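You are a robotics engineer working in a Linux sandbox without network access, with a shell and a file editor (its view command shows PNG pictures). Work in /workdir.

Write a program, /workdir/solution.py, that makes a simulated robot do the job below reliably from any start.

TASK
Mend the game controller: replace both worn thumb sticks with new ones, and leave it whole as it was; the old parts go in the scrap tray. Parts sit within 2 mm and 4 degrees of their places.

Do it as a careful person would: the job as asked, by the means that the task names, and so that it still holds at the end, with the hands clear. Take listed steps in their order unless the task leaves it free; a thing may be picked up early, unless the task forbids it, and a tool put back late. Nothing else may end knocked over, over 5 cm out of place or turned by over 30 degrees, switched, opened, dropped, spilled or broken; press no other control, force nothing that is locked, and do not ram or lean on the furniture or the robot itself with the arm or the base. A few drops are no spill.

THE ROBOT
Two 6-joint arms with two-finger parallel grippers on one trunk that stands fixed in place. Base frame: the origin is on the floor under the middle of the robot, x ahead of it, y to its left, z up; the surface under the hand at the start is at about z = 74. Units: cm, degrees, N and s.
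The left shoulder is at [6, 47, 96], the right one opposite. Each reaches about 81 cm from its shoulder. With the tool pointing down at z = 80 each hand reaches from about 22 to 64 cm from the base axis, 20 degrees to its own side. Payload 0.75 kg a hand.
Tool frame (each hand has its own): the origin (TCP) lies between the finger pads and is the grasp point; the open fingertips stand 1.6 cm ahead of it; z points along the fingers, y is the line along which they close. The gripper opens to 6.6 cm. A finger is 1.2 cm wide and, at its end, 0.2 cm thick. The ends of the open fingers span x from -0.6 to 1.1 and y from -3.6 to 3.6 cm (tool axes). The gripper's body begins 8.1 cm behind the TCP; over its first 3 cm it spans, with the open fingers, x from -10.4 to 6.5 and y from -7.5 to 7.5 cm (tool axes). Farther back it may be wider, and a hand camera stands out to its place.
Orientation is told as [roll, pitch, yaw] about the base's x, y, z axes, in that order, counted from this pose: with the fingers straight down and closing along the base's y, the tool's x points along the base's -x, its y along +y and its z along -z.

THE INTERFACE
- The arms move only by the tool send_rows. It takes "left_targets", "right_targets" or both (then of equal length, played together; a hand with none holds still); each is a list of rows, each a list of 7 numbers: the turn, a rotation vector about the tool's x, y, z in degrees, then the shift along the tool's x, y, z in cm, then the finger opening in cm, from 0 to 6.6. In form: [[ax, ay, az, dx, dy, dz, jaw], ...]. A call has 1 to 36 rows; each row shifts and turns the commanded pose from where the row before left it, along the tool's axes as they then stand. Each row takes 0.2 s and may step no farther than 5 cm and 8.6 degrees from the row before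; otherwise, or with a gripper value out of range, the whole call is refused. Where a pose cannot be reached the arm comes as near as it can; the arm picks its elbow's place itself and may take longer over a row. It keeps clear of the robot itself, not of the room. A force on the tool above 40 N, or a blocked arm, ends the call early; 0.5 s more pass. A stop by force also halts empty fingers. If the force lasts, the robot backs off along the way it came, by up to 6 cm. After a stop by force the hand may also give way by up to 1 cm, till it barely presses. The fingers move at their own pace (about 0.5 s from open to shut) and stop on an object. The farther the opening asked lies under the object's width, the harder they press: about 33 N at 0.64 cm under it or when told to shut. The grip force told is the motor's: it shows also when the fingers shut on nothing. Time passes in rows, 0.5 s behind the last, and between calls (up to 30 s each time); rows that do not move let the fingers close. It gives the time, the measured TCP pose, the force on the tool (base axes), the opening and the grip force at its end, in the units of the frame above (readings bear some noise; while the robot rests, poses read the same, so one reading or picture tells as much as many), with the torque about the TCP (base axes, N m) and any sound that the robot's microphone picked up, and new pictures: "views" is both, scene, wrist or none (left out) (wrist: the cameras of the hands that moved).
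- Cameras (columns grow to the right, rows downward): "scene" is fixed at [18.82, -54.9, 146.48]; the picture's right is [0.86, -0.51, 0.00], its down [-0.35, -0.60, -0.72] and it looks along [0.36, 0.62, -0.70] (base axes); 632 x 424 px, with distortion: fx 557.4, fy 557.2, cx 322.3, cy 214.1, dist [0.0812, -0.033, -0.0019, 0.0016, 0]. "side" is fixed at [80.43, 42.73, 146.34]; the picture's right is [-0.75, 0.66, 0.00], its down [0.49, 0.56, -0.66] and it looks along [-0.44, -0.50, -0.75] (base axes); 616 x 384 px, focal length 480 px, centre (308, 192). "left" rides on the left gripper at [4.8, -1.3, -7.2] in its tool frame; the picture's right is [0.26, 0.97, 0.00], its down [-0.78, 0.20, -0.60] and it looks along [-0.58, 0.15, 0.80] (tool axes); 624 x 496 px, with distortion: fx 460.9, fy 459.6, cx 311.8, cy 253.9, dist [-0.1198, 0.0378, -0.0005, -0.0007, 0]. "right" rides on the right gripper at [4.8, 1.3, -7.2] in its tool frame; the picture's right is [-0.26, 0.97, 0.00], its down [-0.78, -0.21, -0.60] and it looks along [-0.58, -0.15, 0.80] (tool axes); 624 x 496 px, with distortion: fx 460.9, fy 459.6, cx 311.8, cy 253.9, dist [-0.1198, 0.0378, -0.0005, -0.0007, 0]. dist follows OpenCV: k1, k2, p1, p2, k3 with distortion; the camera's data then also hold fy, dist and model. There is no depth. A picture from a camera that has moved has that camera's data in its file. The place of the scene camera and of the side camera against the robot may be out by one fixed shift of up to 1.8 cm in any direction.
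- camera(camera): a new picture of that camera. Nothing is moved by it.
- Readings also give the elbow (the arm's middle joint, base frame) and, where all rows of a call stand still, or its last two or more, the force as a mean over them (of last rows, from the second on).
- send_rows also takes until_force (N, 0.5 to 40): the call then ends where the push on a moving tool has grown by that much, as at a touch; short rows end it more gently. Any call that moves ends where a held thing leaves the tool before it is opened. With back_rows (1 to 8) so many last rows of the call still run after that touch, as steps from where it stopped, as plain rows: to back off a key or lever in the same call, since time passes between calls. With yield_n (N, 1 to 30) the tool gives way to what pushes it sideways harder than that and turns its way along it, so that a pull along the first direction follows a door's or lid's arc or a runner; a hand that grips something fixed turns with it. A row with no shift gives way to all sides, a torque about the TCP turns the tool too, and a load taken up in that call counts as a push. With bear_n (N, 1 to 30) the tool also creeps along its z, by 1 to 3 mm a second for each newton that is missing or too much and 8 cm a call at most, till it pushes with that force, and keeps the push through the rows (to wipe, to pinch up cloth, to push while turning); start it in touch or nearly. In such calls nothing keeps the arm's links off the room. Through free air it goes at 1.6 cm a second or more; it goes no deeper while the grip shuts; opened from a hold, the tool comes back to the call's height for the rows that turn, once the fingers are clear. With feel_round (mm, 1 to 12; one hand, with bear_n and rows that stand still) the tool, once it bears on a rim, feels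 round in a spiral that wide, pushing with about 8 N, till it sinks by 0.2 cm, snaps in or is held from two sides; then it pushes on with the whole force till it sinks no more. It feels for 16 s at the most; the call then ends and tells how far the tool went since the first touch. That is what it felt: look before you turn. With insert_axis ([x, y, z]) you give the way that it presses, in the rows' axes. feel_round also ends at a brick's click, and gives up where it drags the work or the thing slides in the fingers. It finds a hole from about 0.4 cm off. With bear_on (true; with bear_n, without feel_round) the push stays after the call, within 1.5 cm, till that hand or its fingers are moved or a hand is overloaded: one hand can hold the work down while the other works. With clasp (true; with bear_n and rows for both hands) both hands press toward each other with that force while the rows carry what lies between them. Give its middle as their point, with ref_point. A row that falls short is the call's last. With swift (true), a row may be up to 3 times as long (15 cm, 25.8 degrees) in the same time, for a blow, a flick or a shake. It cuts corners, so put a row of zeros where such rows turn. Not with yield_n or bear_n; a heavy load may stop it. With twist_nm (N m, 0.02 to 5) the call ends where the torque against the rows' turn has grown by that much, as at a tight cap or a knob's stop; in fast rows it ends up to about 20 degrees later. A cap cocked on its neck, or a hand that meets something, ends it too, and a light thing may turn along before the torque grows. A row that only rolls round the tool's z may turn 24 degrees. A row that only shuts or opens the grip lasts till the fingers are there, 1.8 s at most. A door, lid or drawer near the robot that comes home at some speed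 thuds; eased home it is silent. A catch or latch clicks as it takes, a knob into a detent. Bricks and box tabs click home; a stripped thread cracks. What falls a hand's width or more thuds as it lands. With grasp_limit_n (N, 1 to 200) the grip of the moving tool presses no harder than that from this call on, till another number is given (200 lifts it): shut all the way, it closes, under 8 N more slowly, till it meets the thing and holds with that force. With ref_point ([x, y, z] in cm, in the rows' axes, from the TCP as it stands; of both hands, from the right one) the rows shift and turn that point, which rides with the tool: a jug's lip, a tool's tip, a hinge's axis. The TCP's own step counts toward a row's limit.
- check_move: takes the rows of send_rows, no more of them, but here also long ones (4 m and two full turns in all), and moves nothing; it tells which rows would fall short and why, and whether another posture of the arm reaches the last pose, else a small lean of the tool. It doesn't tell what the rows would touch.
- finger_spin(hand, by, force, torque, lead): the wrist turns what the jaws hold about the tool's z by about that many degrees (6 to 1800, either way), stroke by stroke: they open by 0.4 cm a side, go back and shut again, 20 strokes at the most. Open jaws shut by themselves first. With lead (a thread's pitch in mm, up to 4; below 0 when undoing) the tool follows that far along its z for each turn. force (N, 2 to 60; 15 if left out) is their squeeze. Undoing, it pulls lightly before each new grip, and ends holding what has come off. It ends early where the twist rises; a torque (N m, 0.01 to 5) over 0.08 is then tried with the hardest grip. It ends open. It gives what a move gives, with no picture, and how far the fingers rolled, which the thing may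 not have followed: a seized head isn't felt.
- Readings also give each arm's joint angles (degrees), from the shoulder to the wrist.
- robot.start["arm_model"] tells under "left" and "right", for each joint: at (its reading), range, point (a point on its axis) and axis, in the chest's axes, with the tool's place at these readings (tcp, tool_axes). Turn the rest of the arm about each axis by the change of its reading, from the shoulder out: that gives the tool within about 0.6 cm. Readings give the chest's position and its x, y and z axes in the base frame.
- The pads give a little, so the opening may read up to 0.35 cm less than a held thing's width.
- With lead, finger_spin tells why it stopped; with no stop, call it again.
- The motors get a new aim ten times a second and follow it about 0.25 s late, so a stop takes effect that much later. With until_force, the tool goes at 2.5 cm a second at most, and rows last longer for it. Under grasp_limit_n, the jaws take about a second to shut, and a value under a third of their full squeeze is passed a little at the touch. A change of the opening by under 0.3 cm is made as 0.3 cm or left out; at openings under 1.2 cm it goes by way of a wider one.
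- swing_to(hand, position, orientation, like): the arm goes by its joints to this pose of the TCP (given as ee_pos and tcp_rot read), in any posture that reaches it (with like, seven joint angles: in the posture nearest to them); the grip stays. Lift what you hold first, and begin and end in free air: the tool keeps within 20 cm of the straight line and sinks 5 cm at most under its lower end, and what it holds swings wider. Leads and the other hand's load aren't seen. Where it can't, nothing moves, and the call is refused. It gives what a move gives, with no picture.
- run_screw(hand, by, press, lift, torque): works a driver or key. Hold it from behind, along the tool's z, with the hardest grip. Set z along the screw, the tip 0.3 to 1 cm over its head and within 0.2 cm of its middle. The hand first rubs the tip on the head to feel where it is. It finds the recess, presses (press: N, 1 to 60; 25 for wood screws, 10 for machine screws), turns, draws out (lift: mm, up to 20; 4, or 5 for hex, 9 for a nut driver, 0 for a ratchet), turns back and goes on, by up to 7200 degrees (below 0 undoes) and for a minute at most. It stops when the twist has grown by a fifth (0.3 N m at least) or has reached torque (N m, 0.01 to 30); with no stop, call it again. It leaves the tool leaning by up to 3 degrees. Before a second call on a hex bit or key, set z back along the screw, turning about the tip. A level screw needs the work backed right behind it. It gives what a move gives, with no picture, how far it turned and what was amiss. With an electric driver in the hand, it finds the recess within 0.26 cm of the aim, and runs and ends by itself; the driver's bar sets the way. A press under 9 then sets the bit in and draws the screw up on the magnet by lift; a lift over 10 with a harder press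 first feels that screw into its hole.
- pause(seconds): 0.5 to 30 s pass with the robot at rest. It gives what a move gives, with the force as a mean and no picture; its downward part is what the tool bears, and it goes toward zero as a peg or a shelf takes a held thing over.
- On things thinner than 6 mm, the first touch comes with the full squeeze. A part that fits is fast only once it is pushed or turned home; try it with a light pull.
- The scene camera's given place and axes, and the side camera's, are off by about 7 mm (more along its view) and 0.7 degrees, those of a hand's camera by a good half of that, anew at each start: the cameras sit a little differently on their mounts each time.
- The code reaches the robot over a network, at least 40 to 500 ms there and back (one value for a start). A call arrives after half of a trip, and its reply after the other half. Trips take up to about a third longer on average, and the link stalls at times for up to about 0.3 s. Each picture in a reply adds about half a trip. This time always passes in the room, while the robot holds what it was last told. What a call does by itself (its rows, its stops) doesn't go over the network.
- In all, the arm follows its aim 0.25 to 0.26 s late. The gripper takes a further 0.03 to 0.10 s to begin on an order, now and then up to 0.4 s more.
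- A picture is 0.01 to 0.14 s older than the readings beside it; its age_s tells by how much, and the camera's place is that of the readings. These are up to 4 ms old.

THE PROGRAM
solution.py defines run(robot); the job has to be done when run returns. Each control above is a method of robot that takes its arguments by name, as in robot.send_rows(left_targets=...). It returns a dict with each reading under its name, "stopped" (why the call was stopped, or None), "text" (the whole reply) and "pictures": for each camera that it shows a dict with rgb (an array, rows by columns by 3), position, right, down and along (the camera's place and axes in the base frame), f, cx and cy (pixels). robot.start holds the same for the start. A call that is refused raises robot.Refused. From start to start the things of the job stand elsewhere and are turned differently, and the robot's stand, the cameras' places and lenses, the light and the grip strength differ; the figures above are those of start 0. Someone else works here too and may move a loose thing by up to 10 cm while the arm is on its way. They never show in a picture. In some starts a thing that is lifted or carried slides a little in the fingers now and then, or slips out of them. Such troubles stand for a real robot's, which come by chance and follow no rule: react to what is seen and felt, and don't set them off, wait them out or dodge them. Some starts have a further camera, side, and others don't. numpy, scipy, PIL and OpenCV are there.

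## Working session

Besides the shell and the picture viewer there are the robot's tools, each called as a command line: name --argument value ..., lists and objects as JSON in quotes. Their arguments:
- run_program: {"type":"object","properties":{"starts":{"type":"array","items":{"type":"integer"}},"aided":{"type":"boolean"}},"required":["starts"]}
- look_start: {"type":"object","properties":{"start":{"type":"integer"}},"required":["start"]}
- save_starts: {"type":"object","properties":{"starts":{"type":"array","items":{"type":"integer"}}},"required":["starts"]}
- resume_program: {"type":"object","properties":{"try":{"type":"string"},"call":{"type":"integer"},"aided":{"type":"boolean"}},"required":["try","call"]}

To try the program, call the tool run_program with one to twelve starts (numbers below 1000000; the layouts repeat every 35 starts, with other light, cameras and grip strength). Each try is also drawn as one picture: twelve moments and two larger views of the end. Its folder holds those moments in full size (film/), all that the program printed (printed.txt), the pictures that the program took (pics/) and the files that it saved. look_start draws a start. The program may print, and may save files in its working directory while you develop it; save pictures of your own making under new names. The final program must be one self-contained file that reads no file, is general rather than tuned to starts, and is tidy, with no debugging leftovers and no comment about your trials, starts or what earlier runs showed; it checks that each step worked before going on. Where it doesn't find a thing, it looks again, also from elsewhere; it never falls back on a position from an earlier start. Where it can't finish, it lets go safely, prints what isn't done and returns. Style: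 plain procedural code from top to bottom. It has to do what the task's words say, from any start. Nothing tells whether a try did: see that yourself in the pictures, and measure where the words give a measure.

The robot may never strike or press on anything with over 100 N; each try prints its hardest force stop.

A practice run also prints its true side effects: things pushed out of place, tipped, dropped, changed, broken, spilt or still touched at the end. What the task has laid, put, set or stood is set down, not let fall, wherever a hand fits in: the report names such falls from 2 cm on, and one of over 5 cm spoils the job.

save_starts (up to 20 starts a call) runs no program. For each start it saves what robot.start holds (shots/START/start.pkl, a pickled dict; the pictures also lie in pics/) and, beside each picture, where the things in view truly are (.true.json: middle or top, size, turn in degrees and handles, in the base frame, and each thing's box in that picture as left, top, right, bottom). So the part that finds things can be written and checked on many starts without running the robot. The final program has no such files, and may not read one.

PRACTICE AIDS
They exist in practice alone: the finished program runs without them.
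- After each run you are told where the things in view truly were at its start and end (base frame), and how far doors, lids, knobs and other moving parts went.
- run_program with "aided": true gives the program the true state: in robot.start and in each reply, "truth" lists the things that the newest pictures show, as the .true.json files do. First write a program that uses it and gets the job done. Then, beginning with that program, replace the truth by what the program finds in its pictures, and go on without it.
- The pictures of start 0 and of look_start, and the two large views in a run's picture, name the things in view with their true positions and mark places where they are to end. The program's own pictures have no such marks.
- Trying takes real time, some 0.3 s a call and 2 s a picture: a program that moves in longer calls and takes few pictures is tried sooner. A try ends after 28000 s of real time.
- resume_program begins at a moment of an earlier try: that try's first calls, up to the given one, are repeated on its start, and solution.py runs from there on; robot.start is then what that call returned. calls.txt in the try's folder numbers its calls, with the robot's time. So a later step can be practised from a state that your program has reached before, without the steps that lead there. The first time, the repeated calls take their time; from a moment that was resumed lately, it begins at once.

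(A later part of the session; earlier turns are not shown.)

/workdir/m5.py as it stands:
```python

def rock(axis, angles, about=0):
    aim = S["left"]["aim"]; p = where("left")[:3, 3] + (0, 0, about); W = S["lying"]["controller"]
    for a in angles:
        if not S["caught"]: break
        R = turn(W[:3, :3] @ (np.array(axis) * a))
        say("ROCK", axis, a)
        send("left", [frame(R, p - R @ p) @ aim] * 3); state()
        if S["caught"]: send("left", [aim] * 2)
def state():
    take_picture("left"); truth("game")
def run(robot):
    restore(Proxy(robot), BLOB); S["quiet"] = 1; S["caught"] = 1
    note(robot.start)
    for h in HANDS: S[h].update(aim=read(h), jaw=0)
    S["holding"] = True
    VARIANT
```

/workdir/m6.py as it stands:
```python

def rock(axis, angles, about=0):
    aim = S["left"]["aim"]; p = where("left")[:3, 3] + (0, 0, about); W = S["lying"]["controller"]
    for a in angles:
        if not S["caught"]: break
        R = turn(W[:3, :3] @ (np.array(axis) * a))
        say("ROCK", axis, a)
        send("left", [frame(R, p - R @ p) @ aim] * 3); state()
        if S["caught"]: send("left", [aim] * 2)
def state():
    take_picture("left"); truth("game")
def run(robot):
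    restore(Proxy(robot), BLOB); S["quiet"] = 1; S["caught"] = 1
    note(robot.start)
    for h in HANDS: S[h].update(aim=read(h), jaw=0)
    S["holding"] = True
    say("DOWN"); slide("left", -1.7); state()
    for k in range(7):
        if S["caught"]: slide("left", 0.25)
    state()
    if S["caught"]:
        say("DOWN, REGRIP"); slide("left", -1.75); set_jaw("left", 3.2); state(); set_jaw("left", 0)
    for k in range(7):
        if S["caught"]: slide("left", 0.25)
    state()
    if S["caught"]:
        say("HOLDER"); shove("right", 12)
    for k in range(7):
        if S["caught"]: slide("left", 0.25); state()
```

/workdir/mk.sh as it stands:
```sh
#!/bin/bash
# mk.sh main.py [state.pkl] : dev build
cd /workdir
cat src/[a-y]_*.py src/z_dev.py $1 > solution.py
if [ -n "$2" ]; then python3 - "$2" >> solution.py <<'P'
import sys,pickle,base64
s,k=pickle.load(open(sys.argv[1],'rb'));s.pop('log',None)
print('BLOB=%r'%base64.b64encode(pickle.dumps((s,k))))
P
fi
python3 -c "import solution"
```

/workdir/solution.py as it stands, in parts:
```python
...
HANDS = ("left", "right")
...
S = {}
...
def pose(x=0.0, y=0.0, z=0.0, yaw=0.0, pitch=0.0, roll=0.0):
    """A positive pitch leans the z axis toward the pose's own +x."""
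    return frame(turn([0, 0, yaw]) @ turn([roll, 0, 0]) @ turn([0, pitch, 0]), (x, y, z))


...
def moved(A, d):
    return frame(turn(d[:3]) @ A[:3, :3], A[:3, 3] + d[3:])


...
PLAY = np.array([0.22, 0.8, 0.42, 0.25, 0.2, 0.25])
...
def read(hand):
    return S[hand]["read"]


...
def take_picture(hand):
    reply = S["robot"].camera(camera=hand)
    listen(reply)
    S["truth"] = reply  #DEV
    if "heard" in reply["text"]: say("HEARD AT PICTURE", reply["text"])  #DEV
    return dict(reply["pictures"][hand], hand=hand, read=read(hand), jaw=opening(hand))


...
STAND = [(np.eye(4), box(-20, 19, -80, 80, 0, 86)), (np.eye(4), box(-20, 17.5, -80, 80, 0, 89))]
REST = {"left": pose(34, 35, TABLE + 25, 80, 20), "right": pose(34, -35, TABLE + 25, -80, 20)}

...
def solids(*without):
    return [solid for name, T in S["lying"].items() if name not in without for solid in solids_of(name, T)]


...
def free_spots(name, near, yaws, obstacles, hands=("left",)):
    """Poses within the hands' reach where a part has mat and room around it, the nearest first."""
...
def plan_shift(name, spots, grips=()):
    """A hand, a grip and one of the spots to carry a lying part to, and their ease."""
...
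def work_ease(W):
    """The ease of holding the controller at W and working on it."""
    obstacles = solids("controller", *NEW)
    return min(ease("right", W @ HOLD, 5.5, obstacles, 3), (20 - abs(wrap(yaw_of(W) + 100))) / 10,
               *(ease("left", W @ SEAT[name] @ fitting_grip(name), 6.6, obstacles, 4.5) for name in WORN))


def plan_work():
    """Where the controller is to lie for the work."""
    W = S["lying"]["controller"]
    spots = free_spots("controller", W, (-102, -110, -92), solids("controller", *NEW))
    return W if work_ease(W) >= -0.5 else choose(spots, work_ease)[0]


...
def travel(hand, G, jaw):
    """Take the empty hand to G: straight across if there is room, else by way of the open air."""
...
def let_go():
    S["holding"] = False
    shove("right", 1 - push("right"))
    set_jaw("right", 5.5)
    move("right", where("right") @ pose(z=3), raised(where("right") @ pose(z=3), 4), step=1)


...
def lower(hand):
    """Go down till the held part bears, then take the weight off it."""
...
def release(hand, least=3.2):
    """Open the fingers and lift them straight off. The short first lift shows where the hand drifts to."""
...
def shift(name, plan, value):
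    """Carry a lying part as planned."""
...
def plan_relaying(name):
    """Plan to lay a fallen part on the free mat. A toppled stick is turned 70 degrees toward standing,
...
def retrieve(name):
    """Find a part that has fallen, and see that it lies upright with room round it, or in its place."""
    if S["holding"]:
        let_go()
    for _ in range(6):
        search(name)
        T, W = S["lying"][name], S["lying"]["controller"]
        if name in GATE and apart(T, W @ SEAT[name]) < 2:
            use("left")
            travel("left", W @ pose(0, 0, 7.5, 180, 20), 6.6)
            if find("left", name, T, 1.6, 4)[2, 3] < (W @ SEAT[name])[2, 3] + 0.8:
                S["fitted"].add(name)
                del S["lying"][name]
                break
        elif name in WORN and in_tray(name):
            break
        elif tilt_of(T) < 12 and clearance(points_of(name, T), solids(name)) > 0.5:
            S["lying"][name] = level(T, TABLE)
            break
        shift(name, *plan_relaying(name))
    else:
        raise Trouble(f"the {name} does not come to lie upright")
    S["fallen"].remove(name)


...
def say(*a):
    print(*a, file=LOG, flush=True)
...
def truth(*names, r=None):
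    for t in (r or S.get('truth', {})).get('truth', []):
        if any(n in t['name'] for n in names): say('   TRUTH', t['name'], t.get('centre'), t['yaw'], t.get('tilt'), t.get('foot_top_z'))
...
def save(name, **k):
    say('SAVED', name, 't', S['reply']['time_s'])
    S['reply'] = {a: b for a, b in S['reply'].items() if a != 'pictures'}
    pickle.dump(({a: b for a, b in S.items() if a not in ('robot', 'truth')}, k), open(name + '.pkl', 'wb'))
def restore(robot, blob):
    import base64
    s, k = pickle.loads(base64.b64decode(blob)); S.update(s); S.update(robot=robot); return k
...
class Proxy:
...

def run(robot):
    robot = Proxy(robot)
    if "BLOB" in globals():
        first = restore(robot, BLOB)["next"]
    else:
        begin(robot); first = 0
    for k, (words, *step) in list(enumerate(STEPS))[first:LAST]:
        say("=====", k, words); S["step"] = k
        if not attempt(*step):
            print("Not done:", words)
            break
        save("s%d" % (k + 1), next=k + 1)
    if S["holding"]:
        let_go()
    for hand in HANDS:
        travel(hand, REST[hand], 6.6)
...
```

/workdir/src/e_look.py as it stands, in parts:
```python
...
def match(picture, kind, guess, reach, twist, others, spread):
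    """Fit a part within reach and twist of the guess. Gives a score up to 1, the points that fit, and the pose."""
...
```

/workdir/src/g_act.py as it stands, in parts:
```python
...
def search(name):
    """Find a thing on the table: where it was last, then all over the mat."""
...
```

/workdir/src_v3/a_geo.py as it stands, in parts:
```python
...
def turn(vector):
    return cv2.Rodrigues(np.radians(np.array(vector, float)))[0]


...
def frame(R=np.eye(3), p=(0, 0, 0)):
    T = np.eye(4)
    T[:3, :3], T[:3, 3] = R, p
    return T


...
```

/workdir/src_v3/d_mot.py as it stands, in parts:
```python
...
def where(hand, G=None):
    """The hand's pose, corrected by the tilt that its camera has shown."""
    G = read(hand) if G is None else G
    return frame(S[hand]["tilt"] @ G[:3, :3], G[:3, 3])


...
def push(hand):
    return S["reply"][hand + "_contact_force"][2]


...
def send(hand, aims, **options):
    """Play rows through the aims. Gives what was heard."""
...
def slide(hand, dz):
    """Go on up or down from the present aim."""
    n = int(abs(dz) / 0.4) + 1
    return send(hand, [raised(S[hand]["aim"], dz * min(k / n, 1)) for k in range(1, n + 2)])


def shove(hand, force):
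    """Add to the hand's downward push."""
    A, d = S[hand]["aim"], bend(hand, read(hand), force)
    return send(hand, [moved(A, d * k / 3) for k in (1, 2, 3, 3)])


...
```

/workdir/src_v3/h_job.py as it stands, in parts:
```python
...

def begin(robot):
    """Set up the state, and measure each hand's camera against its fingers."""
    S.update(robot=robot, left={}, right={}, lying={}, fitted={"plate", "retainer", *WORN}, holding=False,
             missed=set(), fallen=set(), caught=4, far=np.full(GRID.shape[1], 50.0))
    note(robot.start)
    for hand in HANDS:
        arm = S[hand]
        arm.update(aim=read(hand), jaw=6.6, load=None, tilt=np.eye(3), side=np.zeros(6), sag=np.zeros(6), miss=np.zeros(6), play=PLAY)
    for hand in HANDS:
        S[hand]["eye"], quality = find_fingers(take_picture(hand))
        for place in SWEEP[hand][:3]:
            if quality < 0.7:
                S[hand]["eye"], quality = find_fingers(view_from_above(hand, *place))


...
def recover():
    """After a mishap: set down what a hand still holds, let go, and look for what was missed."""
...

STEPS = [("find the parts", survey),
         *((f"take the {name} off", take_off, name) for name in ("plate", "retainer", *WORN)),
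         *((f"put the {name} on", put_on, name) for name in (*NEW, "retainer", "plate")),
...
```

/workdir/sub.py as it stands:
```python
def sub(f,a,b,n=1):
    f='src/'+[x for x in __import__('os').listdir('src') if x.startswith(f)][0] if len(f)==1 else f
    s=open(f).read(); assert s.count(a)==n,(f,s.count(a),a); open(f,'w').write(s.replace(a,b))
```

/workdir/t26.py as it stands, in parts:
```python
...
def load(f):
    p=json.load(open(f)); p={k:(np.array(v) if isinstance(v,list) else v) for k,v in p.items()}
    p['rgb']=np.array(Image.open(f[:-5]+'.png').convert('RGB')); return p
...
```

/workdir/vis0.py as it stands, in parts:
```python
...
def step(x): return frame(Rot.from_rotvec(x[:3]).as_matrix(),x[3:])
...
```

```bash
cd /workdir && python3 - <<'E'
from sub import sub
sub('g', '''        shift(name, *plan_relaying(name))
''', '''        plan = plan_relaying(name)
        if plan[1] < -2 and name != "controller":
            spots = free_spots("controller", W, WORK_YAWS, solids("controller"))
            shift("controller", *plan_shift("controller", (T for T in spots if work_ease(T) > -0.5)))
        else:
            shift(name, *plan)
''')
sub('g', '''    """Find a part that has fallen, and see that it lies upright with room round it, or in its place."""''',
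 '''    """Find a part that has fallen, and see that it lies upright with room round it, or in its place.
    If it lies too close to the controller to be gripped, the controller is moved."""''')
sub('f', '(-102, -110, -92)', 'WORK_YAWS')
sub('f', '''REST = {''', '''WORK_YAWS = (-102, -110, -92)
REST = {''')
sub('h', '''def begin(robot):
    """Set up the state, and measure each hand's camera against its fingers."""
''', '''def begin(robot):
''')
sub('h', '''play=PLAY)
    for hand in HANDS:
''', '''play=PLAY)


def measure_cameras():
    """Measure each hand's camera against its fingers, against another background if need be."""
    for hand in HANDS:
''')
sub('h', '''STEPS = [("find the parts", survey),
''', '''def withdraw():
    """Set down what is still held, let go and take the hands clear."""
    for hand in HANDS:
        if S[hand]["load"]:
            lower(hand)
            release(hand)
    if S["holding"]:
        let_go()
    for hand in HANDS:
        travel(hand, REST[hand], 6.6)


def attempt(step, *arguments):
    """Do a step; after a mishap, put things right and try it again. Gives whether it was done."""
    for tries in range(7):
        try:
            if tries and step is not withdraw:
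                recover()
            step(*arguments)
            return True
        except (Trouble, S["robot"].Refused) as trouble:
            print(f"Trouble: {trouble}.")
            say("TROUBLE", trouble); take_picture("left"); truth("")  #DEV
    return False


STEPS = [("measure the hand cameras", measure_cameras), ("find the parts", survey),
''')
s=open('src/h_job.py').read()
s+='''

def run(robot):
    begin(robot)
    for n, (_, *step) in enumerate(STEPS):
        if not attempt(*step):
            print("Not done:", "; ".join(words for words, *_ in STEPS[n:]))
            break
    else:
        print("Both thumb sticks are replaced, and the worn ones are in the scrap tray.")
    if not attempt(withdraw):
        print("Not done: take the hands clear")
'''
open('src/h_job.py','w').write(s)
E
cat > main.py <<'E'


def run(robot):
    robot = Proxy(robot)
    if "BLOB" in globals():
        first = restore(robot, BLOB)["next"]
    else:
        begin(robot); measure_cameras(); first = 0
    for k, (words, *step) in list(enumerate(STEPS[1:]))[first:LAST]:
        say("=====", k, words); S["step"] = k
        if not attempt(*step):
            print("Not done:", words)
            break
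        save("s%d" % (k + 1), next=k + 1)
    attempt(withdraw)
LAST = 99
E
cat > fin.sh <<'E'
#!/bin/bash
# clean build
cd /workdir
cat src/[a-y]_*.py | grep -v '#DEV' > solution.py
python3 -c "import solution" && python3 -m pyflakes solution.py 2>/dev/null; wc -l solution.py
E
chmod +x fin.sh; ./fin.sh; cat lg.sh sm.py
```

```text
1548 solution.py
#!/bin/bash
# lg.sh run-dir : short log
grep -v "^  t=\|^      miss\|see#\|TRUTH\|^SAVED\|^FINGERS" $1/log.txt | cut -c1-${2:-150}
# per-step one-line summary of runs
import sys,re,glob
for d in sorted(sum((glob.glob(g) for g in sys.argv[1:]),[])):
    txt=open(d+'/log.txt').read();L=txt.split('=====')[1:];out=[]
    for s in L:
        k=s.split()[0];c=lambda w:len(re.findall(w,s))
        o=k+':'+''.join('%s%d'%(a,c(w)) for a,w in (('s','\nSHIFT'),('u','  UP '),('p','  PASS '),('o','  OFF '),('f','  FELT '),('h','  PUSH '),('T','TROUBLE'),('R','out of reach'),('X',r'stopped(?!.*it sank)'),('A','AGAIN')) if c(w))
        if int(k)>4 and c('heard.*pop'): o+='POP'
        fits=[max(int(a)/max(int(b),50) for a,b in re.findall(r'(\d+)/(\d+)',l)) for l in s.split('\n') if 'see#' in l]
        if k!='0' and sum(f<.62 for f in fits): o+='v%d'%sum(f<.62 for f in fits)
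        F=[max(abs(float(x)) for x in m.split(',')) for m in re.findall(r'l \(.*F \[(.*?)\]',s)]
        if F and max(F)>25: o+='F%d'%max(F)
        out.append(o)
    print(d[5:],*[o for o in out if o[-1]!=':'],'| caught',len(re.findall('snap',' '.join(re.findall(r'^  t=.*(heard.*)',txt,re.M))))-len(re.findall('pop',' '.join(re.findall(r'^  t=.*(heard.*)',txt,re.M)))))
```

run_program --starts '[160,162]'

```text
start 160: the program ran to its end; ended at 729 s after 458 calls; force stops 0; side effects: none; picture: runs/042_start160/film.png
truly, at the start (base frame, cm): game controller middle [26.5, 11.6, 75.1], turned -60.0 degrees; new thumb stick middle [39.5, 18.9, 75.3], turned 21.0 degrees; new thumb stick middle [43.9, 4.5, 75.3], turned -117.0 degrees; controller faceplate middle [28.5, 12.8, 76.1], turned -60.0 degrees; worn thumb stick middle [27.1, 14.6, 76.6], turned -60.0 degrees; worn thumb stick middle [29.4, 10.7, 76.6], turned -60.0 degrees; scrap top [43.8, -12.0, 74.4], turned -90.0 degrees; scrap tray middle [43.8, -12.0, 75.4], turned -90.0 degrees; phone back shell middle [46.0, 51.0, 75.5], turned -90.0 degrees; flat battery middle [36.8, 51.0, 75.4], turned -90.0 degrees; large parts rest middle [36.8, 51.0, 74.9], turned -90.0 degrees; phone frame middle [27.6, 51.0, 75.4], turned -90.0 degrees; controller leaflet middle [68.4, 16.2, 87.3], turned -78.0 degrees; cloth tray middle [36.8, -35.0, 75.1], turned -90.0 degrees
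truly, at the end (base frame, cm): game controller middle [26.6, 11.9, 75.1], turned -60.0 degrees; new thumb stick middle [27.2, 15.0, 76.6], turned -59.0 degrees; new thumb stick middle [29.5, 11.0, 76.6], turned -58.0 degrees; stick retainer middle [28.4, 13.0, 75.7], turned -59.0 degrees; controller faceplate middle [28.6, 13.2, 76.1], turned -60.0 degrees; worn thumb stick middle [41.6, -14.3, 75.7], turned 1.0 degrees; worn thumb stick middle [46.0, -9.6, 75.7], turned -91.0 degrees; scrap top [43.8, -12.0, 74.4], turned -90.0 degrees; cloth tray middle [36.8, -35.0, 75.1], turned -90.0 degrees; phone frame middle [27.6, 51.0, 75.4], turned -90.0 degrees; large parts rest middle [36.8, 51.0, 74.9], turned -90.0 degrees; phone back shell middle [46.0, 51.0, 75.5], turned -90.0 degrees; scrap tray middle [43.8, -12.0, 75.4], turned -90.0 degrees; controller leaflet middle [68.4, 16.2, 87.3], turned -78.0 degrees
Trouble: the worn 2 does not come loose.
Trouble: the worn 2 does not come loose.
Trouble: the plate is not where it was.
Both thumb sticks are replaced, and the worn ones are in the scrap tray.

start 162: the program ran to its end; ended at 833 s after 490 calls; force stops 0; side effects: none; picture: runs/042_start162/film.png
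truly, at the start (base frame, cm): game controller middle [43.3, 10.8, 75.1], turned -122.0 degrees; new thumb stick middle [56.8, 8.5, 75.3], turned 99.0 degrees; new thumb stick middle [58.1, 21.5, 75.3], turned 180.0 degrees; stick retainer middle [45.0, 9.6, 75.7], turned -122.0 degrees; controller faceplate middle [45.3, 9.5, 76.1], turned -122.0 degrees; worn thumb stick middle [46.3, 11.6, 76.6], turned -122.0 degrees; worn thumb stick middle [43.8, 7.7, 76.6], turned -122.0 degrees; scrap top [58.8, -17.0, 74.4], turned -90.0 degrees; phone frame middle [42.6, 46.0, 75.4], turned -90.0 degrees; flat battery middle [51.8, 46.0, 75.4], turned -90.0 degrees; scrap tray middle [58.8, -17.0, 75.4], turned -90.0 degrees; large parts rest middle [51.8, 46.0, 74.9], turned -90.0 degrees; phone back shell middle [61.0, 46.0, 75.5], turned -90.0 degrees; cloth tray middle [51.8, -40.0, 75.1], turned -90.0 degrees
truly, at the end (base frame, cm): game controller middle [43.6, 10.2, 75.1], turned -122.0 degrees; new thumb stick middle [46.6, 11.0, 76.6], turned 58.0 degrees; new thumb stick middle [44.1, 7.1, 76.6], turned -122.0 degrees; stick retainer middle [45.4, 9.1, 75.7], turned -121.0 degrees; controller faceplate middle [45.6, 8.9, 76.1], turned -122.0 degrees; worn thumb stick middle [61.1, -18.6, 75.7], turned -134.0 degrees; worn thumb stick middle [56.7, -14.4, 75.7], turned -90.0 degrees; scrap top [58.8, -17.0, 74.4], turned -90.0 degrees; phone frame middle [42.6, 46.0, 75.4], turned -90.0 degrees; cloth tray middle [51.8, -40.0, 75.1], turned -90.0 degrees; flat battery middle [51.8, 46.0, 75.4], turned -90.0 degrees; large parts rest middle [51.8, 46.0, 74.9], turned -90.0 degrees; phone back shell middle [61.0, 46.0, 75.5], turned -90.0 degrees; scrap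 tray middle [58.8, -17.0, 75.4], turned -90.0 degrees
Trouble: the plate slipped out of the fingers.
Trouble: the new 1 is not where it was.
Both thumb sticks are replaced, and the worn ones are in the scrap tray.
```

```bash
cd /workdir; cat > t29.py <<'E'
import glob,re,sys
for d in sorted(glob.glob('runs/0[2-9]*_start*')):
    try: L=open(d+'/log.txt').read().split('\n')
    except: continue
    name="??";g=0
    for i,l in enumerate(L):
        m=re.match(r'\s+GRASPED (.*?) [\d.]+ ',l)
        if m: name=m.group(1); g=i; gl=l
        if (l.startswith('   POP') or 'come loose' in l) and name==sys.argv[1]:
            r=[re.search(r'l \(\S+ \S+ (\S+) .*F \[.*?, .*?, (.*?)\]',x).groups() for x in L[g-1:i] if ' F [' in x and ' l (' in x]
            print(d[5:], gl[17:46], ' '.join('%.2f/%.0f'%(float(z)-float(r[0][0]),-float(f)) for z,f in r[1:]), 'pop' if 'pop' in l else '---')
E
python3 t29.py "worn 2"; ls runs/042_start160 runs/042_start160/pics | head -20; grep -c . runs/042_start160/calls.txt
```

```text
runs/042_start160:
calls.txt
film
film.png
pics
printed.txt
solution.py

runs/042_start160/pics:
000_left.json
000_left.png
000_right.json
000_right.png
000_scene.json
000_scene.png
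000_side.json
000_side.png
001_left.json
001_left.png
002_right.json
458
```

View /workdir/runs/042_start160/film.png

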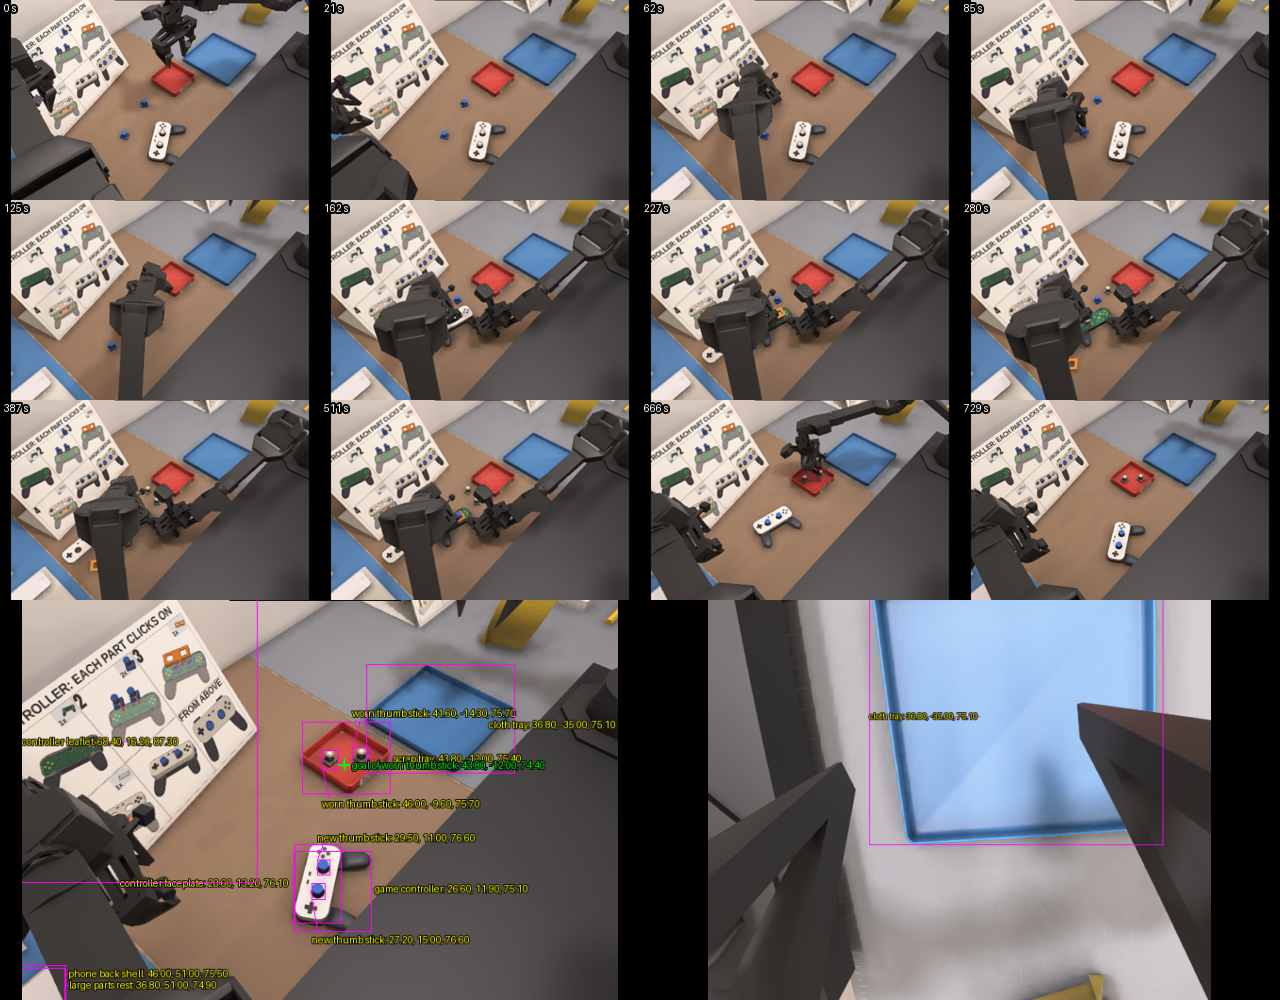

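```bash
cd /workdir && sed -i 's/GRASPED (.\*?) \[\\d.\]+ /GRASPED (.*?) \\d\\.\\d+ /' t29.py && python3 t29.py "worn 2"; python3 t29.py "worn 1" | cut -c1-150
```

```text
029_start0  1.66 (0.11 -0.05 0.94 | 0.0  0.05/5 0.28/4 0.56/4 0.67/5 0.84/4 1.18/4 1.53/5 ---
029_start21  1.65 (0.03 0.04 0.79 | -0.4  0.02/5 0.04/5 0.08/8 0.17/7 0.32/9 0.49/9 0.63/8 0.75/10 0.95/10 1.15/11 1.99/4 pop
031_start107  1.7 (-0.05 -0.00 0.93 | -0.1 0.04/4 0.25/4 0.41/5 0.62/4 0.74/4 1.04/3 1.26/4 ---
031_start109  1.68 (0.09 0.01 0.78 | -0.0  0.11/1 pop
031_start110  1.66 (0.07 0.09 1.07 | 0.3 - 0.03/6 0.03/8 0.07/10 0.89/4 pop
031_start112  1.68 (0.13 0.03 1.01 | 0.2 - 0.02/6 0.03/7 0.05/9 0.76/4 pop
032_start114  1.67 (0.04 0.03 0.99 | -0.2  0.01/5 0.02/7 0.06/8 0.14/8 0.41/8 0.56/9 1.26/4 pop
032_start115  1.69 (0.03 -0.05 0.88 | -0.0 0.04/4 0.06/6 0.31/4 0.31/5 0.70/5 0.96/5 1.26/4 ---
032_start116  1.68 (0.08 -0.10 0.93 | -0.2 0.32/4 0.44/5 0.71/4 0.92/5 1.11/4 1.38/4 ---
032_start117  1.7 (-0.06 -0.04 0.92 | -0.2 0.01/8 0.23/4 pop
032_start118  1.7 (-0.04 -0.04 0.96 | -0.2 0.01/5 0.09/7 0.37/4 0.44/5 0.68/5 0.89/5 1.24/4 ---
032_start154  1.67 (0.09 -0.04 0.98 | 0.3  -0.02/5 0.00/6 0.04/9 0.47/4 pop
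033_start108  1.69 (0.10 -0.04 0.87 | -0.1 0.01/5 0.01/6 0.02/9 0.65/4 pop
033_start111  1.66 (-0.04 0.05 0.97 | 0.1  0.04/7 0.54/4 pop
033_start153  1.68 (-0.06 0.03 1.01 | 0.3  0.10/3 pop
033_start189  1.69 (0.07 -0.06 0.91 | -0.3 0.01/5 0.03/6 0.03/9 0.04/9 0.70/4 pop
035_start113  1.69 (0.06 -0.04 0.84 | -0.2 0.00/4 0.01/6 0.04/7 0.07/8 0.28/8 0.44/9 0.56/9 1.43/4 pop
035_start120  1.66 (0.05 -0.02 0.98 | 0.1  0.02/8 0.66/4 pop
035_start121  1.66 (0.08 0.03 1.01 | 0.4 - 0.43/4 pop
035_start122  1.68 (-0.05 -0.01 0.90 | 0.3 0.03/6 0.09/8 0.14/10 0.88/4 pop
035_start123  1.68 (0.04 0.07 1.06 | 0.3 - 0.02/9 0.04/10 0.67/4 pop
035_start124  1.72 (-0.08 -0.09 0.82 | 0.5 0.35/4 pop
037_start128  1.68 (0.13 0.09 1.07 | 0.4 - 0.03/7 0.04/9 0.09/10 0.87/3 pop
037_start129  1.67 (-0.08 -0.01 0.88 | -0. -0.01/7 0.01/8 0.05/12 0.09/14 0.13/13 0.25/14 0.39/15 0.88/13 1.06/14 1.23/15 ---
029_start0  1.66 (0.05 0.00 0.83 | 0.1 - 0.04/4 0.22/4 0.33/4 0.62/4 0.88/4 1.09/4 1.37/4 ---
029_start21  1.65 (0.01 0.06 0.78 | -0.1  0.02/3 0.02/5 0.01/8 0.02/9 0.61/3 pop
031_start107  1.65 (0.03 0.04 0.79 | -0.1  0.14/1 0.15/5 0.17/2 0.30/4 0.48/5 0.77/3 1.07/4 1.12/3 1.45/4 ---
031_start109  1.68 (-0.06 0.02 0.78 | -0.0 0.01/6 0.04/4 pop
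031_start110  1.69 (-0.05 0.07 0.77 | 0.1  0.04/6 0.09/6 pop
031_start112  1.68 (0.03 0.00 0.95 | 0.3 - 0.01/7 0.02/10 0.03/11 0.93/4 pop
032_start114  1.67 (-0.16 -0.02 0.76 | 0.1 0.02/7 0.03/9 0.55/4 pop
032_start115  1.72 (-0.00 0.05 0.90 | 0.3  -0.02/4 -0.02/6 -0.02/9 -0.04/10 0.01/12 0.86/4 pop
032_start116  1.64 (0.08 -0.03 0.95 | 0.1  0.15/4 0.42/4 0.47/4 0.78/4 1.05/4 1.20/4 1.53/3 ---
032_start117  1.7 (0.07 0.06 1.05 | 0.2 -1 0.02/5 pop
032_start118  1.66 (0.01 0.09 1.00 | 0.1 - 0.00/7 0.33/4 pop
032_start154  1.67 (-0.07 -0.02 1.01 | 0.1 0.00/8 0.52/3 pop
033_start108  1.69 (0.11 0.10 0.97 | 0.5 - -0.01/4 0.00/7 0.58/4 pop
033_start111  1.68 (-0.01 0.08 1.08 | 0.2  0.02/8 0.31/4 pop
033_start153  1.69 (-0.03 0.06 0.86 | 0.0  0.02/3 0.02/4 0.03/7 0.04/11 0.07/10 0.74/4 pop
033_start189  1.66 (0.06 0.01 0.98 | 0.1 - 0.01/9 0.80/3 pop
035_start113  1.69 (0.04 0.02 0.80 | 0.2 - 0.00/4 -0.01/7 0.01/5 pop
035_start120  1.69 (0.07 -0.04 0.97 | 0.3  0.00/5 0.00/7 0.01/7 0.33/4 pop
035_start121  1.66 (-0.01 0.01 0.99 | 0.3  0.01/8 0.52/4 pop
035_start122  1.68 (0.06 0.06 0.95 | -0.0  0.16/2 pop
035_start123  1.68 (-0.07 0.08 1.06 | 0.3  0.34/3 pop
035_start124  1.68 (-0.11 0.03 0.99 | 0.1  0.00/7 0.01/7 0.32/5 pop
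037_start128  1.69 (0.06 -0.01 0.93 | 0.2  0.04/8 0.66/3 pop
037_start129  1.7 (-0.03 0.05 0.94 | 0.0 - 0.00/7 0.32/3 pop
```

```bash
cd /workdir && cat > v.txt <<'E'
    say("DOWN"); slide("left", -1.0); state()
    rock((0,0,1),(3,-3,6,-6), 0.5)
    rock((0,1,0),(3,-3,6,-6), 0.5)
    rock((1,0,0),(3,-3,6,-6), 0.5)
E
sed -e '/    VARIANT/{r v.txt' -e 'd}' m5.py > m6.py; ./mk.sh m6.py runs/037_start129/s4.pkl
```

```text
(no output)
```

resume_program --try "037_start129" --call 964 --aided true

```text
start 129: the program ran to its end; ended at 2685 s after 38 calls; force stops 0; side effects: gc body is still touched; gc worn0 is still touched; picture: runs/043_start129/film.png
truly, at the start (base frame, cm): game controller middle [38.7, 10.4, 75.1], turned -127.0 degrees; new thumb stick middle [50.8, 0.0, 75.3], turned -79.0 degrees; new thumb stick middle [51.9, 27.4, 75.3], turned -31.0 degrees; stick retainer middle [40.3, 9.2, 75.7], turned -127.0 degrees; controller faceplate middle [40.6, 9.0, 76.1], turned -127.0 degrees; worn thumb stick middle [41.7, 11.0, 76.6], turned -127.0 degrees; worn thumb stick middle [39.0, 7.3, 76.6], turned -127.0 degrees; scrap top [38.7, -10.4, 74.4], turned 154.0 degrees; phone back shell middle [46.0, 41.0, 75.5], turned -90.0 degrees; flat battery middle [36.8, 41.0, 75.4], turned -90.0 degrees; large parts rest middle [36.8, 41.0, 74.9], turned -90.0 degrees; scrap tray middle [38.7, -10.4, 75.4], turned 154.0 degrees; phone frame middle [27.6, 41.0, 75.4], turned -90.0 degrees; controller leaflet middle [68.4, -5.7, 87.3], turned -78.0 degrees; phone leaflet middle [64.7, 61.5, 87.3], turned -90.0 degrees
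truly, at the end (base frame, cm): game controller middle [39.1, 9.7, 75.1], turned -110.0 degrees; new thumb stick middle [51.0, 10.4, 75.3], turned 177.0 degrees; new thumb stick middle [51.9, 27.4, 75.3], turned -31.0 degrees; stick retainer middle [36.5, 23.8, 74.4], turned 166.0 degrees; controller faceplate middle [50.3, 20.6, 74.6], turned 170.0 degrees; worn thumb stick middle [41.9, 11.2, 76.6], turned -111.0 degrees; worn thumb stick middle [49.8, 3.9, 75.1], turned -103.0 degrees; scrap top [38.7, -10.4, 74.4], turned 154.0 degrees; scrap tray middle [38.7, -10.4, 75.4], turned 154.0 degrees; phone back shell middle [46.0, 41.0, 75.5], turned -90.0 degrees; large parts rest middle [36.8, 41.0, 74.9], turned -90.0 degrees; flat battery middle [36.8, 41.0, 75.4], turned -90.0 degrees; controller leaflet middle [68.4, -5.7, 87.3], turned -78.0 degrees; phone frame middle [27.6, 41.0, 75.4], turned -90.0 degrees
```

```bash
cd /workdir; grep -v "miss \[" runs/043_start129/log.txt | cut -c1-190
```

```text
DOWN
  t=2651.8 l (41.60 11.81 76.79 | -19.1 5.4 yaw 75.5) F [2.7, -2.8, -2.6] jaw 1.67 lag [-0.02  0.04 -1.  ]
   TRUTH game controller [38.7, 10.4, 75.2] -109.0 1 [73.9, 76.5]
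ROCK (0, 0, 1) 3
  t=2653.3 l (41.61 11.85 76.74 | -19.3 4.6 yaw 77.2) F [5.3, -3.1, -2.6] jaw 1.67 lag [-0.03  0.01 -0.95]
   TRUTH game controller [38.7, 10.4, 75.2] -109.0 1 [73.9, 76.4]
  t=2654.7 l (41.59 11.81 76.86 | -19.4 5.0 yaw 76.2) F [-3.3, -0.1, -4.9] jaw 1.67 lag [-0.    0.04 -1.08]
ROCK (0, 0, 1) -3
  t=2656.0 l (41.58 11.73 77.08 | -19.2 6.0 yaw 72.9) F [-5.2, 1.5, -4.0] jaw 1.67 lag [ 0.01  0.13 -1.3 ]
   TRUTH game controller [38.7, 10.3, 75.4] -109.0 3 [73.9, 76.9]
  t=2657.4 l (41.62 11.77 76.90 | -19.4 5.5 yaw 74.0) F [4.6, -1.7, -0.1] jaw 1.67 lag [-0.04  0.09 -1.12]
ROCK (0, 0, 1) 6
  t=2658.7 l (41.64 11.87 76.89 | -19.8 3.5 yaw 80.3) F [3.5, -2.1, -0.1] jaw 1.65 lag [-0.06 -0.01 -1.11]
   TRUTH game controller [38.7, 10.3, 75.3] -109.0 2 [73.9, 76.6]
  t=2660.0 l (41.62 11.81 77.09 | -19.6 4.7 yaw 76.3) F [-5.6, 2.0, -5.0] jaw 1.65 lag [-0.04  0.05 -1.31]
ROCK (0, 0, 1) -6
  t=2661.3 l (41.69 11.72 77.26 | -18.9 6.7 yaw 70.5) F [-6.4, 2.9, -0.2] jaw 1.65 lag [-0.1   0.14 -1.47]
   TRUTH game controller [38.7, 10.2, 75.6] -109.0 4 [73.8, 77.3]
  t=2662.6 l (41.71 11.82 77.07 | -19.4 5.5 yaw 74.7) F [3.1, -1.4, 1.1] jaw 1.62 lag [-0.13  0.04 -1.29]
ROCK (0, 1, 0) 3
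  t=2663.9 l (41.66 11.87 77.04 | -16.8 4.2 yaw 75.5) F [-1.4, 0.4, -0.8] jaw 1.62 lag [-0.05  0.08 -1.25]
   TRUTH game controller [38.7, 10.2, 75.4] -109.0 3 [73.9, 76.9]
  t=2665.3 l (41.75 11.84 77.09 | -19.2 4.9 yaw 75.3) F [1.7, -0.8, -0.8] jaw 1.62 lag [-0.17  0.02 -1.3 ]
ROCK (0, 1, 0) -3
  t=2666.5 l (41.80 11.82 77.19 | -22.1 5.8 yaw 75.1) F [2.0, -0.1, -0.4] jaw 1.59 lag [-0.24 -0.05 -1.4 ]
   TRUTH game controller [38.7, 10.2, 75.5] -110.0 4 [73.9, 77.1]
  t=2667.9 l (41.76 11.86 77.15 | -19.9 4.9 yaw 75.5) F [-3.0, 1.9, -0.2] jaw 1.59 lag [-0.18  0.   -1.36]
ROCK (0, 1, 0) 6
  t=2669.2 l (41.67 11.78 77.41 | -14.3 3.5 yaw 75.3) F [-6.0, 3.3, -0.3] jaw 1.59 lag [-0.05  0.26 -1.62]
   TRUTH game controller [38.7, 10.1, 75.6] -109.0 5 [73.8, 77.4]
  t=2670.5 l (41.82 11.78 77.27 | -19.4 4.9 yaw 75.0) F [3.1, -0.2, 2.8] jaw 1.59 lag [-0.24  0.08 -1.48]
ROCK (0, 1, 0) -6
  t=2671.8 l (41.94 11.81 77.35 | -25.3 6.2 yaw 75.0) F [1.5, 1.1, 0.6] jaw 1.54 lag [-0.4  -0.13 -1.56]
   TRUTH game controller [38.8, 10.1, 75.6] -110.0 5 [73.8, 77.4]
  t=2673.2 l (41.86 11.88 77.23 | -19.9 4.9 yaw 75.8) F [-1.5, 1.0, 1.5] jaw 1.54 lag [-0.28 -0.02 -1.44]
ROCK (1, 0, 0) 3
  t=2674.4 l (41.90 11.90 77.22 | -20.2 2.7 yaw 75.7) F [3.2, -1.0, 4.2] jaw 1.54 lag [-0.22 -0.06 -1.44]
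   TRUTH game controller [38.8, 10.1, 75.5] -110.0 4 [73.9, 77.1]
  t=2675.8 l (41.77 11.92 77.47 | -19.8 4.7 yaw 75.4) F [-4.5, 3.9, -0.3] jaw 1.51 lag [-0.19 -0.06 -1.68]
ROCK (1, 0, 0) -3
  t=2677.1 l (41.76 11.90 77.46 | -19.1 7.1 yaw 75.2) F [-6.0, 4.6, -0.8] jaw 1.51 lag [-0.27 -0.01 -1.66]
   TRUTH game controller [38.7, 10.1, 75.7] -109.0 5 [73.9, 77.5]
  t=2678.4 l (41.90 11.94 77.27 | -19.6 5.3 yaw 76.0) F [3.6, -0.6, 3.0] jaw 1.46 lag [-0.32 -0.08 -1.49]
ROCK (1, 0, 0) 6
  t=2679.8 l (42.08 11.94 77.30 | -21.1 -0.2 yaw 75.5) F [2.9, -0.9, 5.4] jaw 1.46 lag [-0.3  -0.14 -1.54]
   TRUTH game controller [38.9, 10.0, 75.5] -111.0 3 [73.9, 77.1]
  t=2681.7 l (42.24 12.38 77.49 | -19.5 4.3 yaw 75.7) F [1.5, -0.6, -1.2] jaw 0.0 lag [-0.66 -0.53 -1.7 ] stopped in row 2 (left hand): the held thing left the tool; the commanded pose is no
ROCK (1, 0, 0) -6
  t=2683.0 l (42.16 12.42 76.64 | -18.0 10.1 yaw 77.4) F [-5.8, 8.4, 8.0] jaw 0.0 lag [-0.78 -0.51 -0.82]
   TRUTH game controller [38.9, 9.9, 75.1] -110.0 0 [74.0, 76.2]
  t=2684.4 l (42.53 12.28 76.63 | -19.6 4.6 yaw 77.0) F [2.4, 2.3, 9.2] jaw 0.0 lag [-0.95 -0.42 -0.85]
```

```bash
cd /workdir && cat > t34.py <<'E'
import glob,re,sys,pickle
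from solution import *
for d in sorted(glob.glob('runs/0[23][0-9]_start*')):
    try: L=open(d+'/log.txt').read().split('\n'); s,k=pickle.load(open(d+'/s4.pkl','rb'))
    except: continue
    i=next((i for i,l in enumerate(L) if l.startswith('===== 4')),None)
    if i is None: continue
    j=next(j for j in range(i,len(L)) if 'GRASPED' in L[j])
    R=[l for l in L[:j] if ' r (' in l]
    S.update(s);r=s['reply']
    g=[l for l in L[:j] if re.search(r'see#\d+ r (controller|board)',l)][-1]
    W=[float(x) for x in re.search(r'\((\S+) (\S+) (\S+) \| (\S+) (\S+) yaw (\S+)\)',g).groups()]
    n=max(n for n,l in enumerate(R) if 'jaw 5.' in l and n+1<len(R) and 'jaw 5.' not in R[n+1] and 'jaw 6' not in R[n+1])
    H=[float(x) for x in re.search(r'\((\S+) (\S+) (\S+) \| (\S+) (\S+) yaw (\S+)\)',R[n+2]).groups()]
    rel=inv(pose(*W[:3],W[5]))@pose(*H[:3])
    print(d[5:].ljust(14),'grip',rel[:3,3].round(2),'now z %.2f'%(read('right')[2,3]-W[2]),'F',r['right_contact_force'],'T',r['right_ft_torque'],'jaw',r['right_gripper_width'],'gf',r['right_gripper_force'])
E
./mk.sh main.py; python3 t34.py
```

```text
027_start1     grip [ 5.47 -5.06  1.05] now z 1.00 F [-1.1, 0.0, 20.3] T [-0.09, -0.16, -0.01] jaw 2.99 gf 24.7
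029_start0     grip [ 5.62 -5.01  0.59] now z 0.56 F [-0.4, 1.2, 14.0] T [-0.15, -0.05, 0.05] jaw 2.99 gf 33.6
029_start21    grip [ 5.64 -4.83  0.8 ] now z 0.72 F [-0.3, -0.3, 19.1] T [-0.17, -0.14, 0.02] jaw 3.03 gf 30.9
031_start107   grip [ 5.72 -4.82  1.06] now z 0.92 F [0.1, 0.2, 20.1] T [-0.04, -0.15, 0.04] jaw 3.0 gf 31.4
031_start109   grip [ 5.69 -4.89  0.94] now z 0.90 F [-1.1, -0.7, 19.6] T [-0.24, -0.2, -0.06] jaw 2.99 gf 33.0
031_start110   grip [ 5.57 -5.    0.88] now z 0.86 F [-0.7, 0.4, 16.2] T [-0.16, -0.17, -0.01] jaw 3.0 gf 32.8
031_start112   grip [ 5.67 -5.07  0.95] now z 0.90 F [-0.6, 0.8, 17.3] T [-0.13, -0.13, -0.01] jaw 2.97 gf 32.8
032_start114   grip [ 5.67 -4.92  0.94] now z 0.88 F [-1.1, -0.1, 19.8] T [-0.22, -0.17, -0.04] jaw 3.0 gf 33.3
032_start115   grip [ 5.51 -5.07  0.96] now z 0.93 F [-1.9, -1.2, 18.9] T [-0.16, -0.15, -0.05] jaw 2.97 gf 31.3
032_start116   grip [ 5.55 -4.99  0.87] now z 0.81 F [-1.4, -1.0, 19.4] T [-0.21, -0.18, 0.0] jaw 2.96 gf 32.2
032_start117   grip [ 5.61 -5.04  0.97] now z 0.94 F [0.0, 0.9, 16.0] T [0.02, -0.16, 0.02] jaw 3.01 gf 27.9
032_start118   grip [ 5.71 -5.01  0.93] now z 0.87 F [-0.3, 0.6, 13.8] T [-0.18, -0.21, 0.02] jaw 3.02 gf 29.0
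032_start154   grip [ 5.51 -5.04  1.1 ] now z 1.08 F [-0.4, 1.0, 18.1] T [-0.06, -0.13, -0.01] jaw 2.96 gf 32.3
033_start108   grip [ 5.66 -4.98  0.91] now z 0.87 F [-0.9, -0.9, 18.6] T [-0.17, -0.18, -0.01] jaw 2.99 gf 33.1
033_start111   grip [ 5.46 -5.05  0.92] now z 0.86 F [-0.8, 0.2, 18.9] T [-0.2, -0.16, 0.08] jaw 2.99 gf 29.5
033_start153   grip [ 5.46 -5.12  0.83] now z 0.81 F [-0.6, -0.3, 18.6] T [-0.16, -0.26, 0.03] jaw 2.98 gf 33.1
033_start189   grip [ 5.48 -4.84  1.08] now z 1.02 F [-0.9, 0.7, 20.8] T [-0.05, -0.15, 0.05] jaw 2.99 gf 33.4
035_start113   grip [ 5.66 -5.03  0.91] now z 0.86 F [-0.8, 1.1, 18.6] T [-0.17, -0.19, 0.09] jaw 2.99 gf 33.2
035_start120   grip [ 5.66 -4.98  0.86] now z 0.81 F [0.0, 1.6, 17.0] T [-0.18, -0.25, -0.03] jaw 2.99 gf 33.3
035_start121   grip [ 5.59 -5.    0.91] now z 0.86 F [-0.8, 1.4, 19.7] T [-0.1, -0.19, 0.04] jaw 2.95 gf 33.6
035_start122   grip [ 5.54 -4.98  0.97] now z 0.91 F [-1.3, -0.2, 18.6] T [-0.17, -0.2, 0.02] jaw 3.01 gf 33.4
035_start123   grip [ 5.54 -4.95  0.93] now z 0.91 F [-0.1, -0.4, 19.2] T [-0.08, -0.18, -0.01] jaw 2.99 gf 33.0
035_start124   grip [ 5.93 -5.1   0.86] now z 0.80 F [-0.4, 0.7, 14.6] T [-0.1, -0.17, 0.04] jaw 3.0 gf 24.9
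037_start128   grip [ 5.59 -5.01  0.95] now z 0.92 F [0.0, 1.2, 13.4] T [-0.18, -0.12, 0.04] jaw 3.0 gf 29.8
037_start129   grip [ 5.49 -5.11  0.93] now z 24.92 F [0.1, 0.6, 0.2] T [0.01, 0.02, 0.01] jaw 6.59 gf 0.1
```

```bash
cd /workdir && cat > v.txt <<'E'
    z0 = where("left")[2, 3] - 0.08
    def test(label):
        say("TEST", label); n = 0
        while S["caught"] and where("left")[2, 3] < z0 + 0.5 and n < 12:
            slide("left", 0.25); n += 1
        state()
        if S["caught"]: slide("left", -0.25 * n - 0.5); state(); slide("left", 0.5)
    slide("left", -2.2); slide("left", 1.0)
    for P in (8, 28, 16):
        shove("right", P - push("right")); test(P)
    W = S["lying"]["controller"]
    for d in (-1, 1):
        A = S["right"]["aim"]; R = turn(W[:3, :3] @ np.array([0, 5.0 * d, 0])); p = where("right")[:3, 3]
        send("right", [frame(R, p - R @ p) @ A] * 3); test("holder rolled %d" % d); send("right", [A] * 3)
E
sed -e '/    VARIANT/{r v.txt' -e 'd}' m5.py > m6.py; ./mk.sh m6.py runs/037_start129/s4.pkl
```

```text
(no output)
```

resume_program --try "037_start129" --call 964 --aided true

```text
start 129: the program ran to its end; ended at 2709 s after 54 calls; force stops 0; side effects: gc body is still touched; gc worn0 is still touched; picture: runs/044_start129/film.png
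truly, at the start (base frame, cm): game controller middle [38.7, 10.4, 75.1], turned -127.0 degrees; new thumb stick middle [50.8, 0.0, 75.3], turned -79.0 degrees; new thumb stick middle [51.9, 27.4, 75.3], turned -31.0 degrees; stick retainer middle [40.3, 9.2, 75.7], turned -127.0 degrees; controller faceplate middle [40.6, 9.0, 76.1], turned -127.0 degrees; worn thumb stick middle [41.7, 11.0, 76.6], turned -127.0 degrees; worn thumb stick middle [39.0, 7.3, 76.6], turned -127.0 degrees; scrap top [38.7, -10.4, 74.4], turned 154.0 degrees; phone back shell middle [46.0, 41.0, 75.5], turned -90.0 degrees; flat battery middle [36.8, 41.0, 75.4], turned -90.0 degrees; large parts rest middle [36.8, 41.0, 74.9], turned -90.0 degrees; scrap tray middle [38.7, -10.4, 75.4], turned 154.0 degrees; phone frame middle [27.6, 41.0, 75.4], turned -90.0 degrees; controller leaflet middle [68.4, -5.7, 87.3], turned -78.0 degrees; phone leaflet middle [64.7, 61.5, 87.3], turned -90.0 degrees
truly, at the end (base frame, cm): game controller middle [38.7, 10.1, 75.1], turned -108.0 degrees; new thumb stick middle [51.0, 10.4, 75.3], turned 177.0 degrees; new thumb stick middle [51.9, 27.4, 75.3], turned -31.0 degrees; stick retainer middle [36.5, 23.8, 74.4], turned 166.0 degrees; controller faceplate middle [50.3, 20.6, 74.6], turned 170.0 degrees; worn thumb stick middle [41.2, 11.7, 77.7], turned -108.0 degrees; worn thumb stick middle [49.8, 3.9, 75.1], turned -103.0 degrees; scrap top [38.7, -10.4, 74.4], turned 154.0 degrees; scrap tray middle [38.7, -10.4, 75.4], turned 154.0 degrees; phone back shell middle [46.0, 41.0, 75.5], turned -90.0 degrees; flat battery middle [36.8, 41.0, 75.4], turned -90.0 degrees; large parts rest middle [36.8, 41.0, 74.9], turned -90.0 degrees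; phone frame middle [27.6, 41.0, 75.4], turned -90.0 degrees; controller leaflet middle [68.4, -5.7, 87.3], turned -78.0 degrees
```

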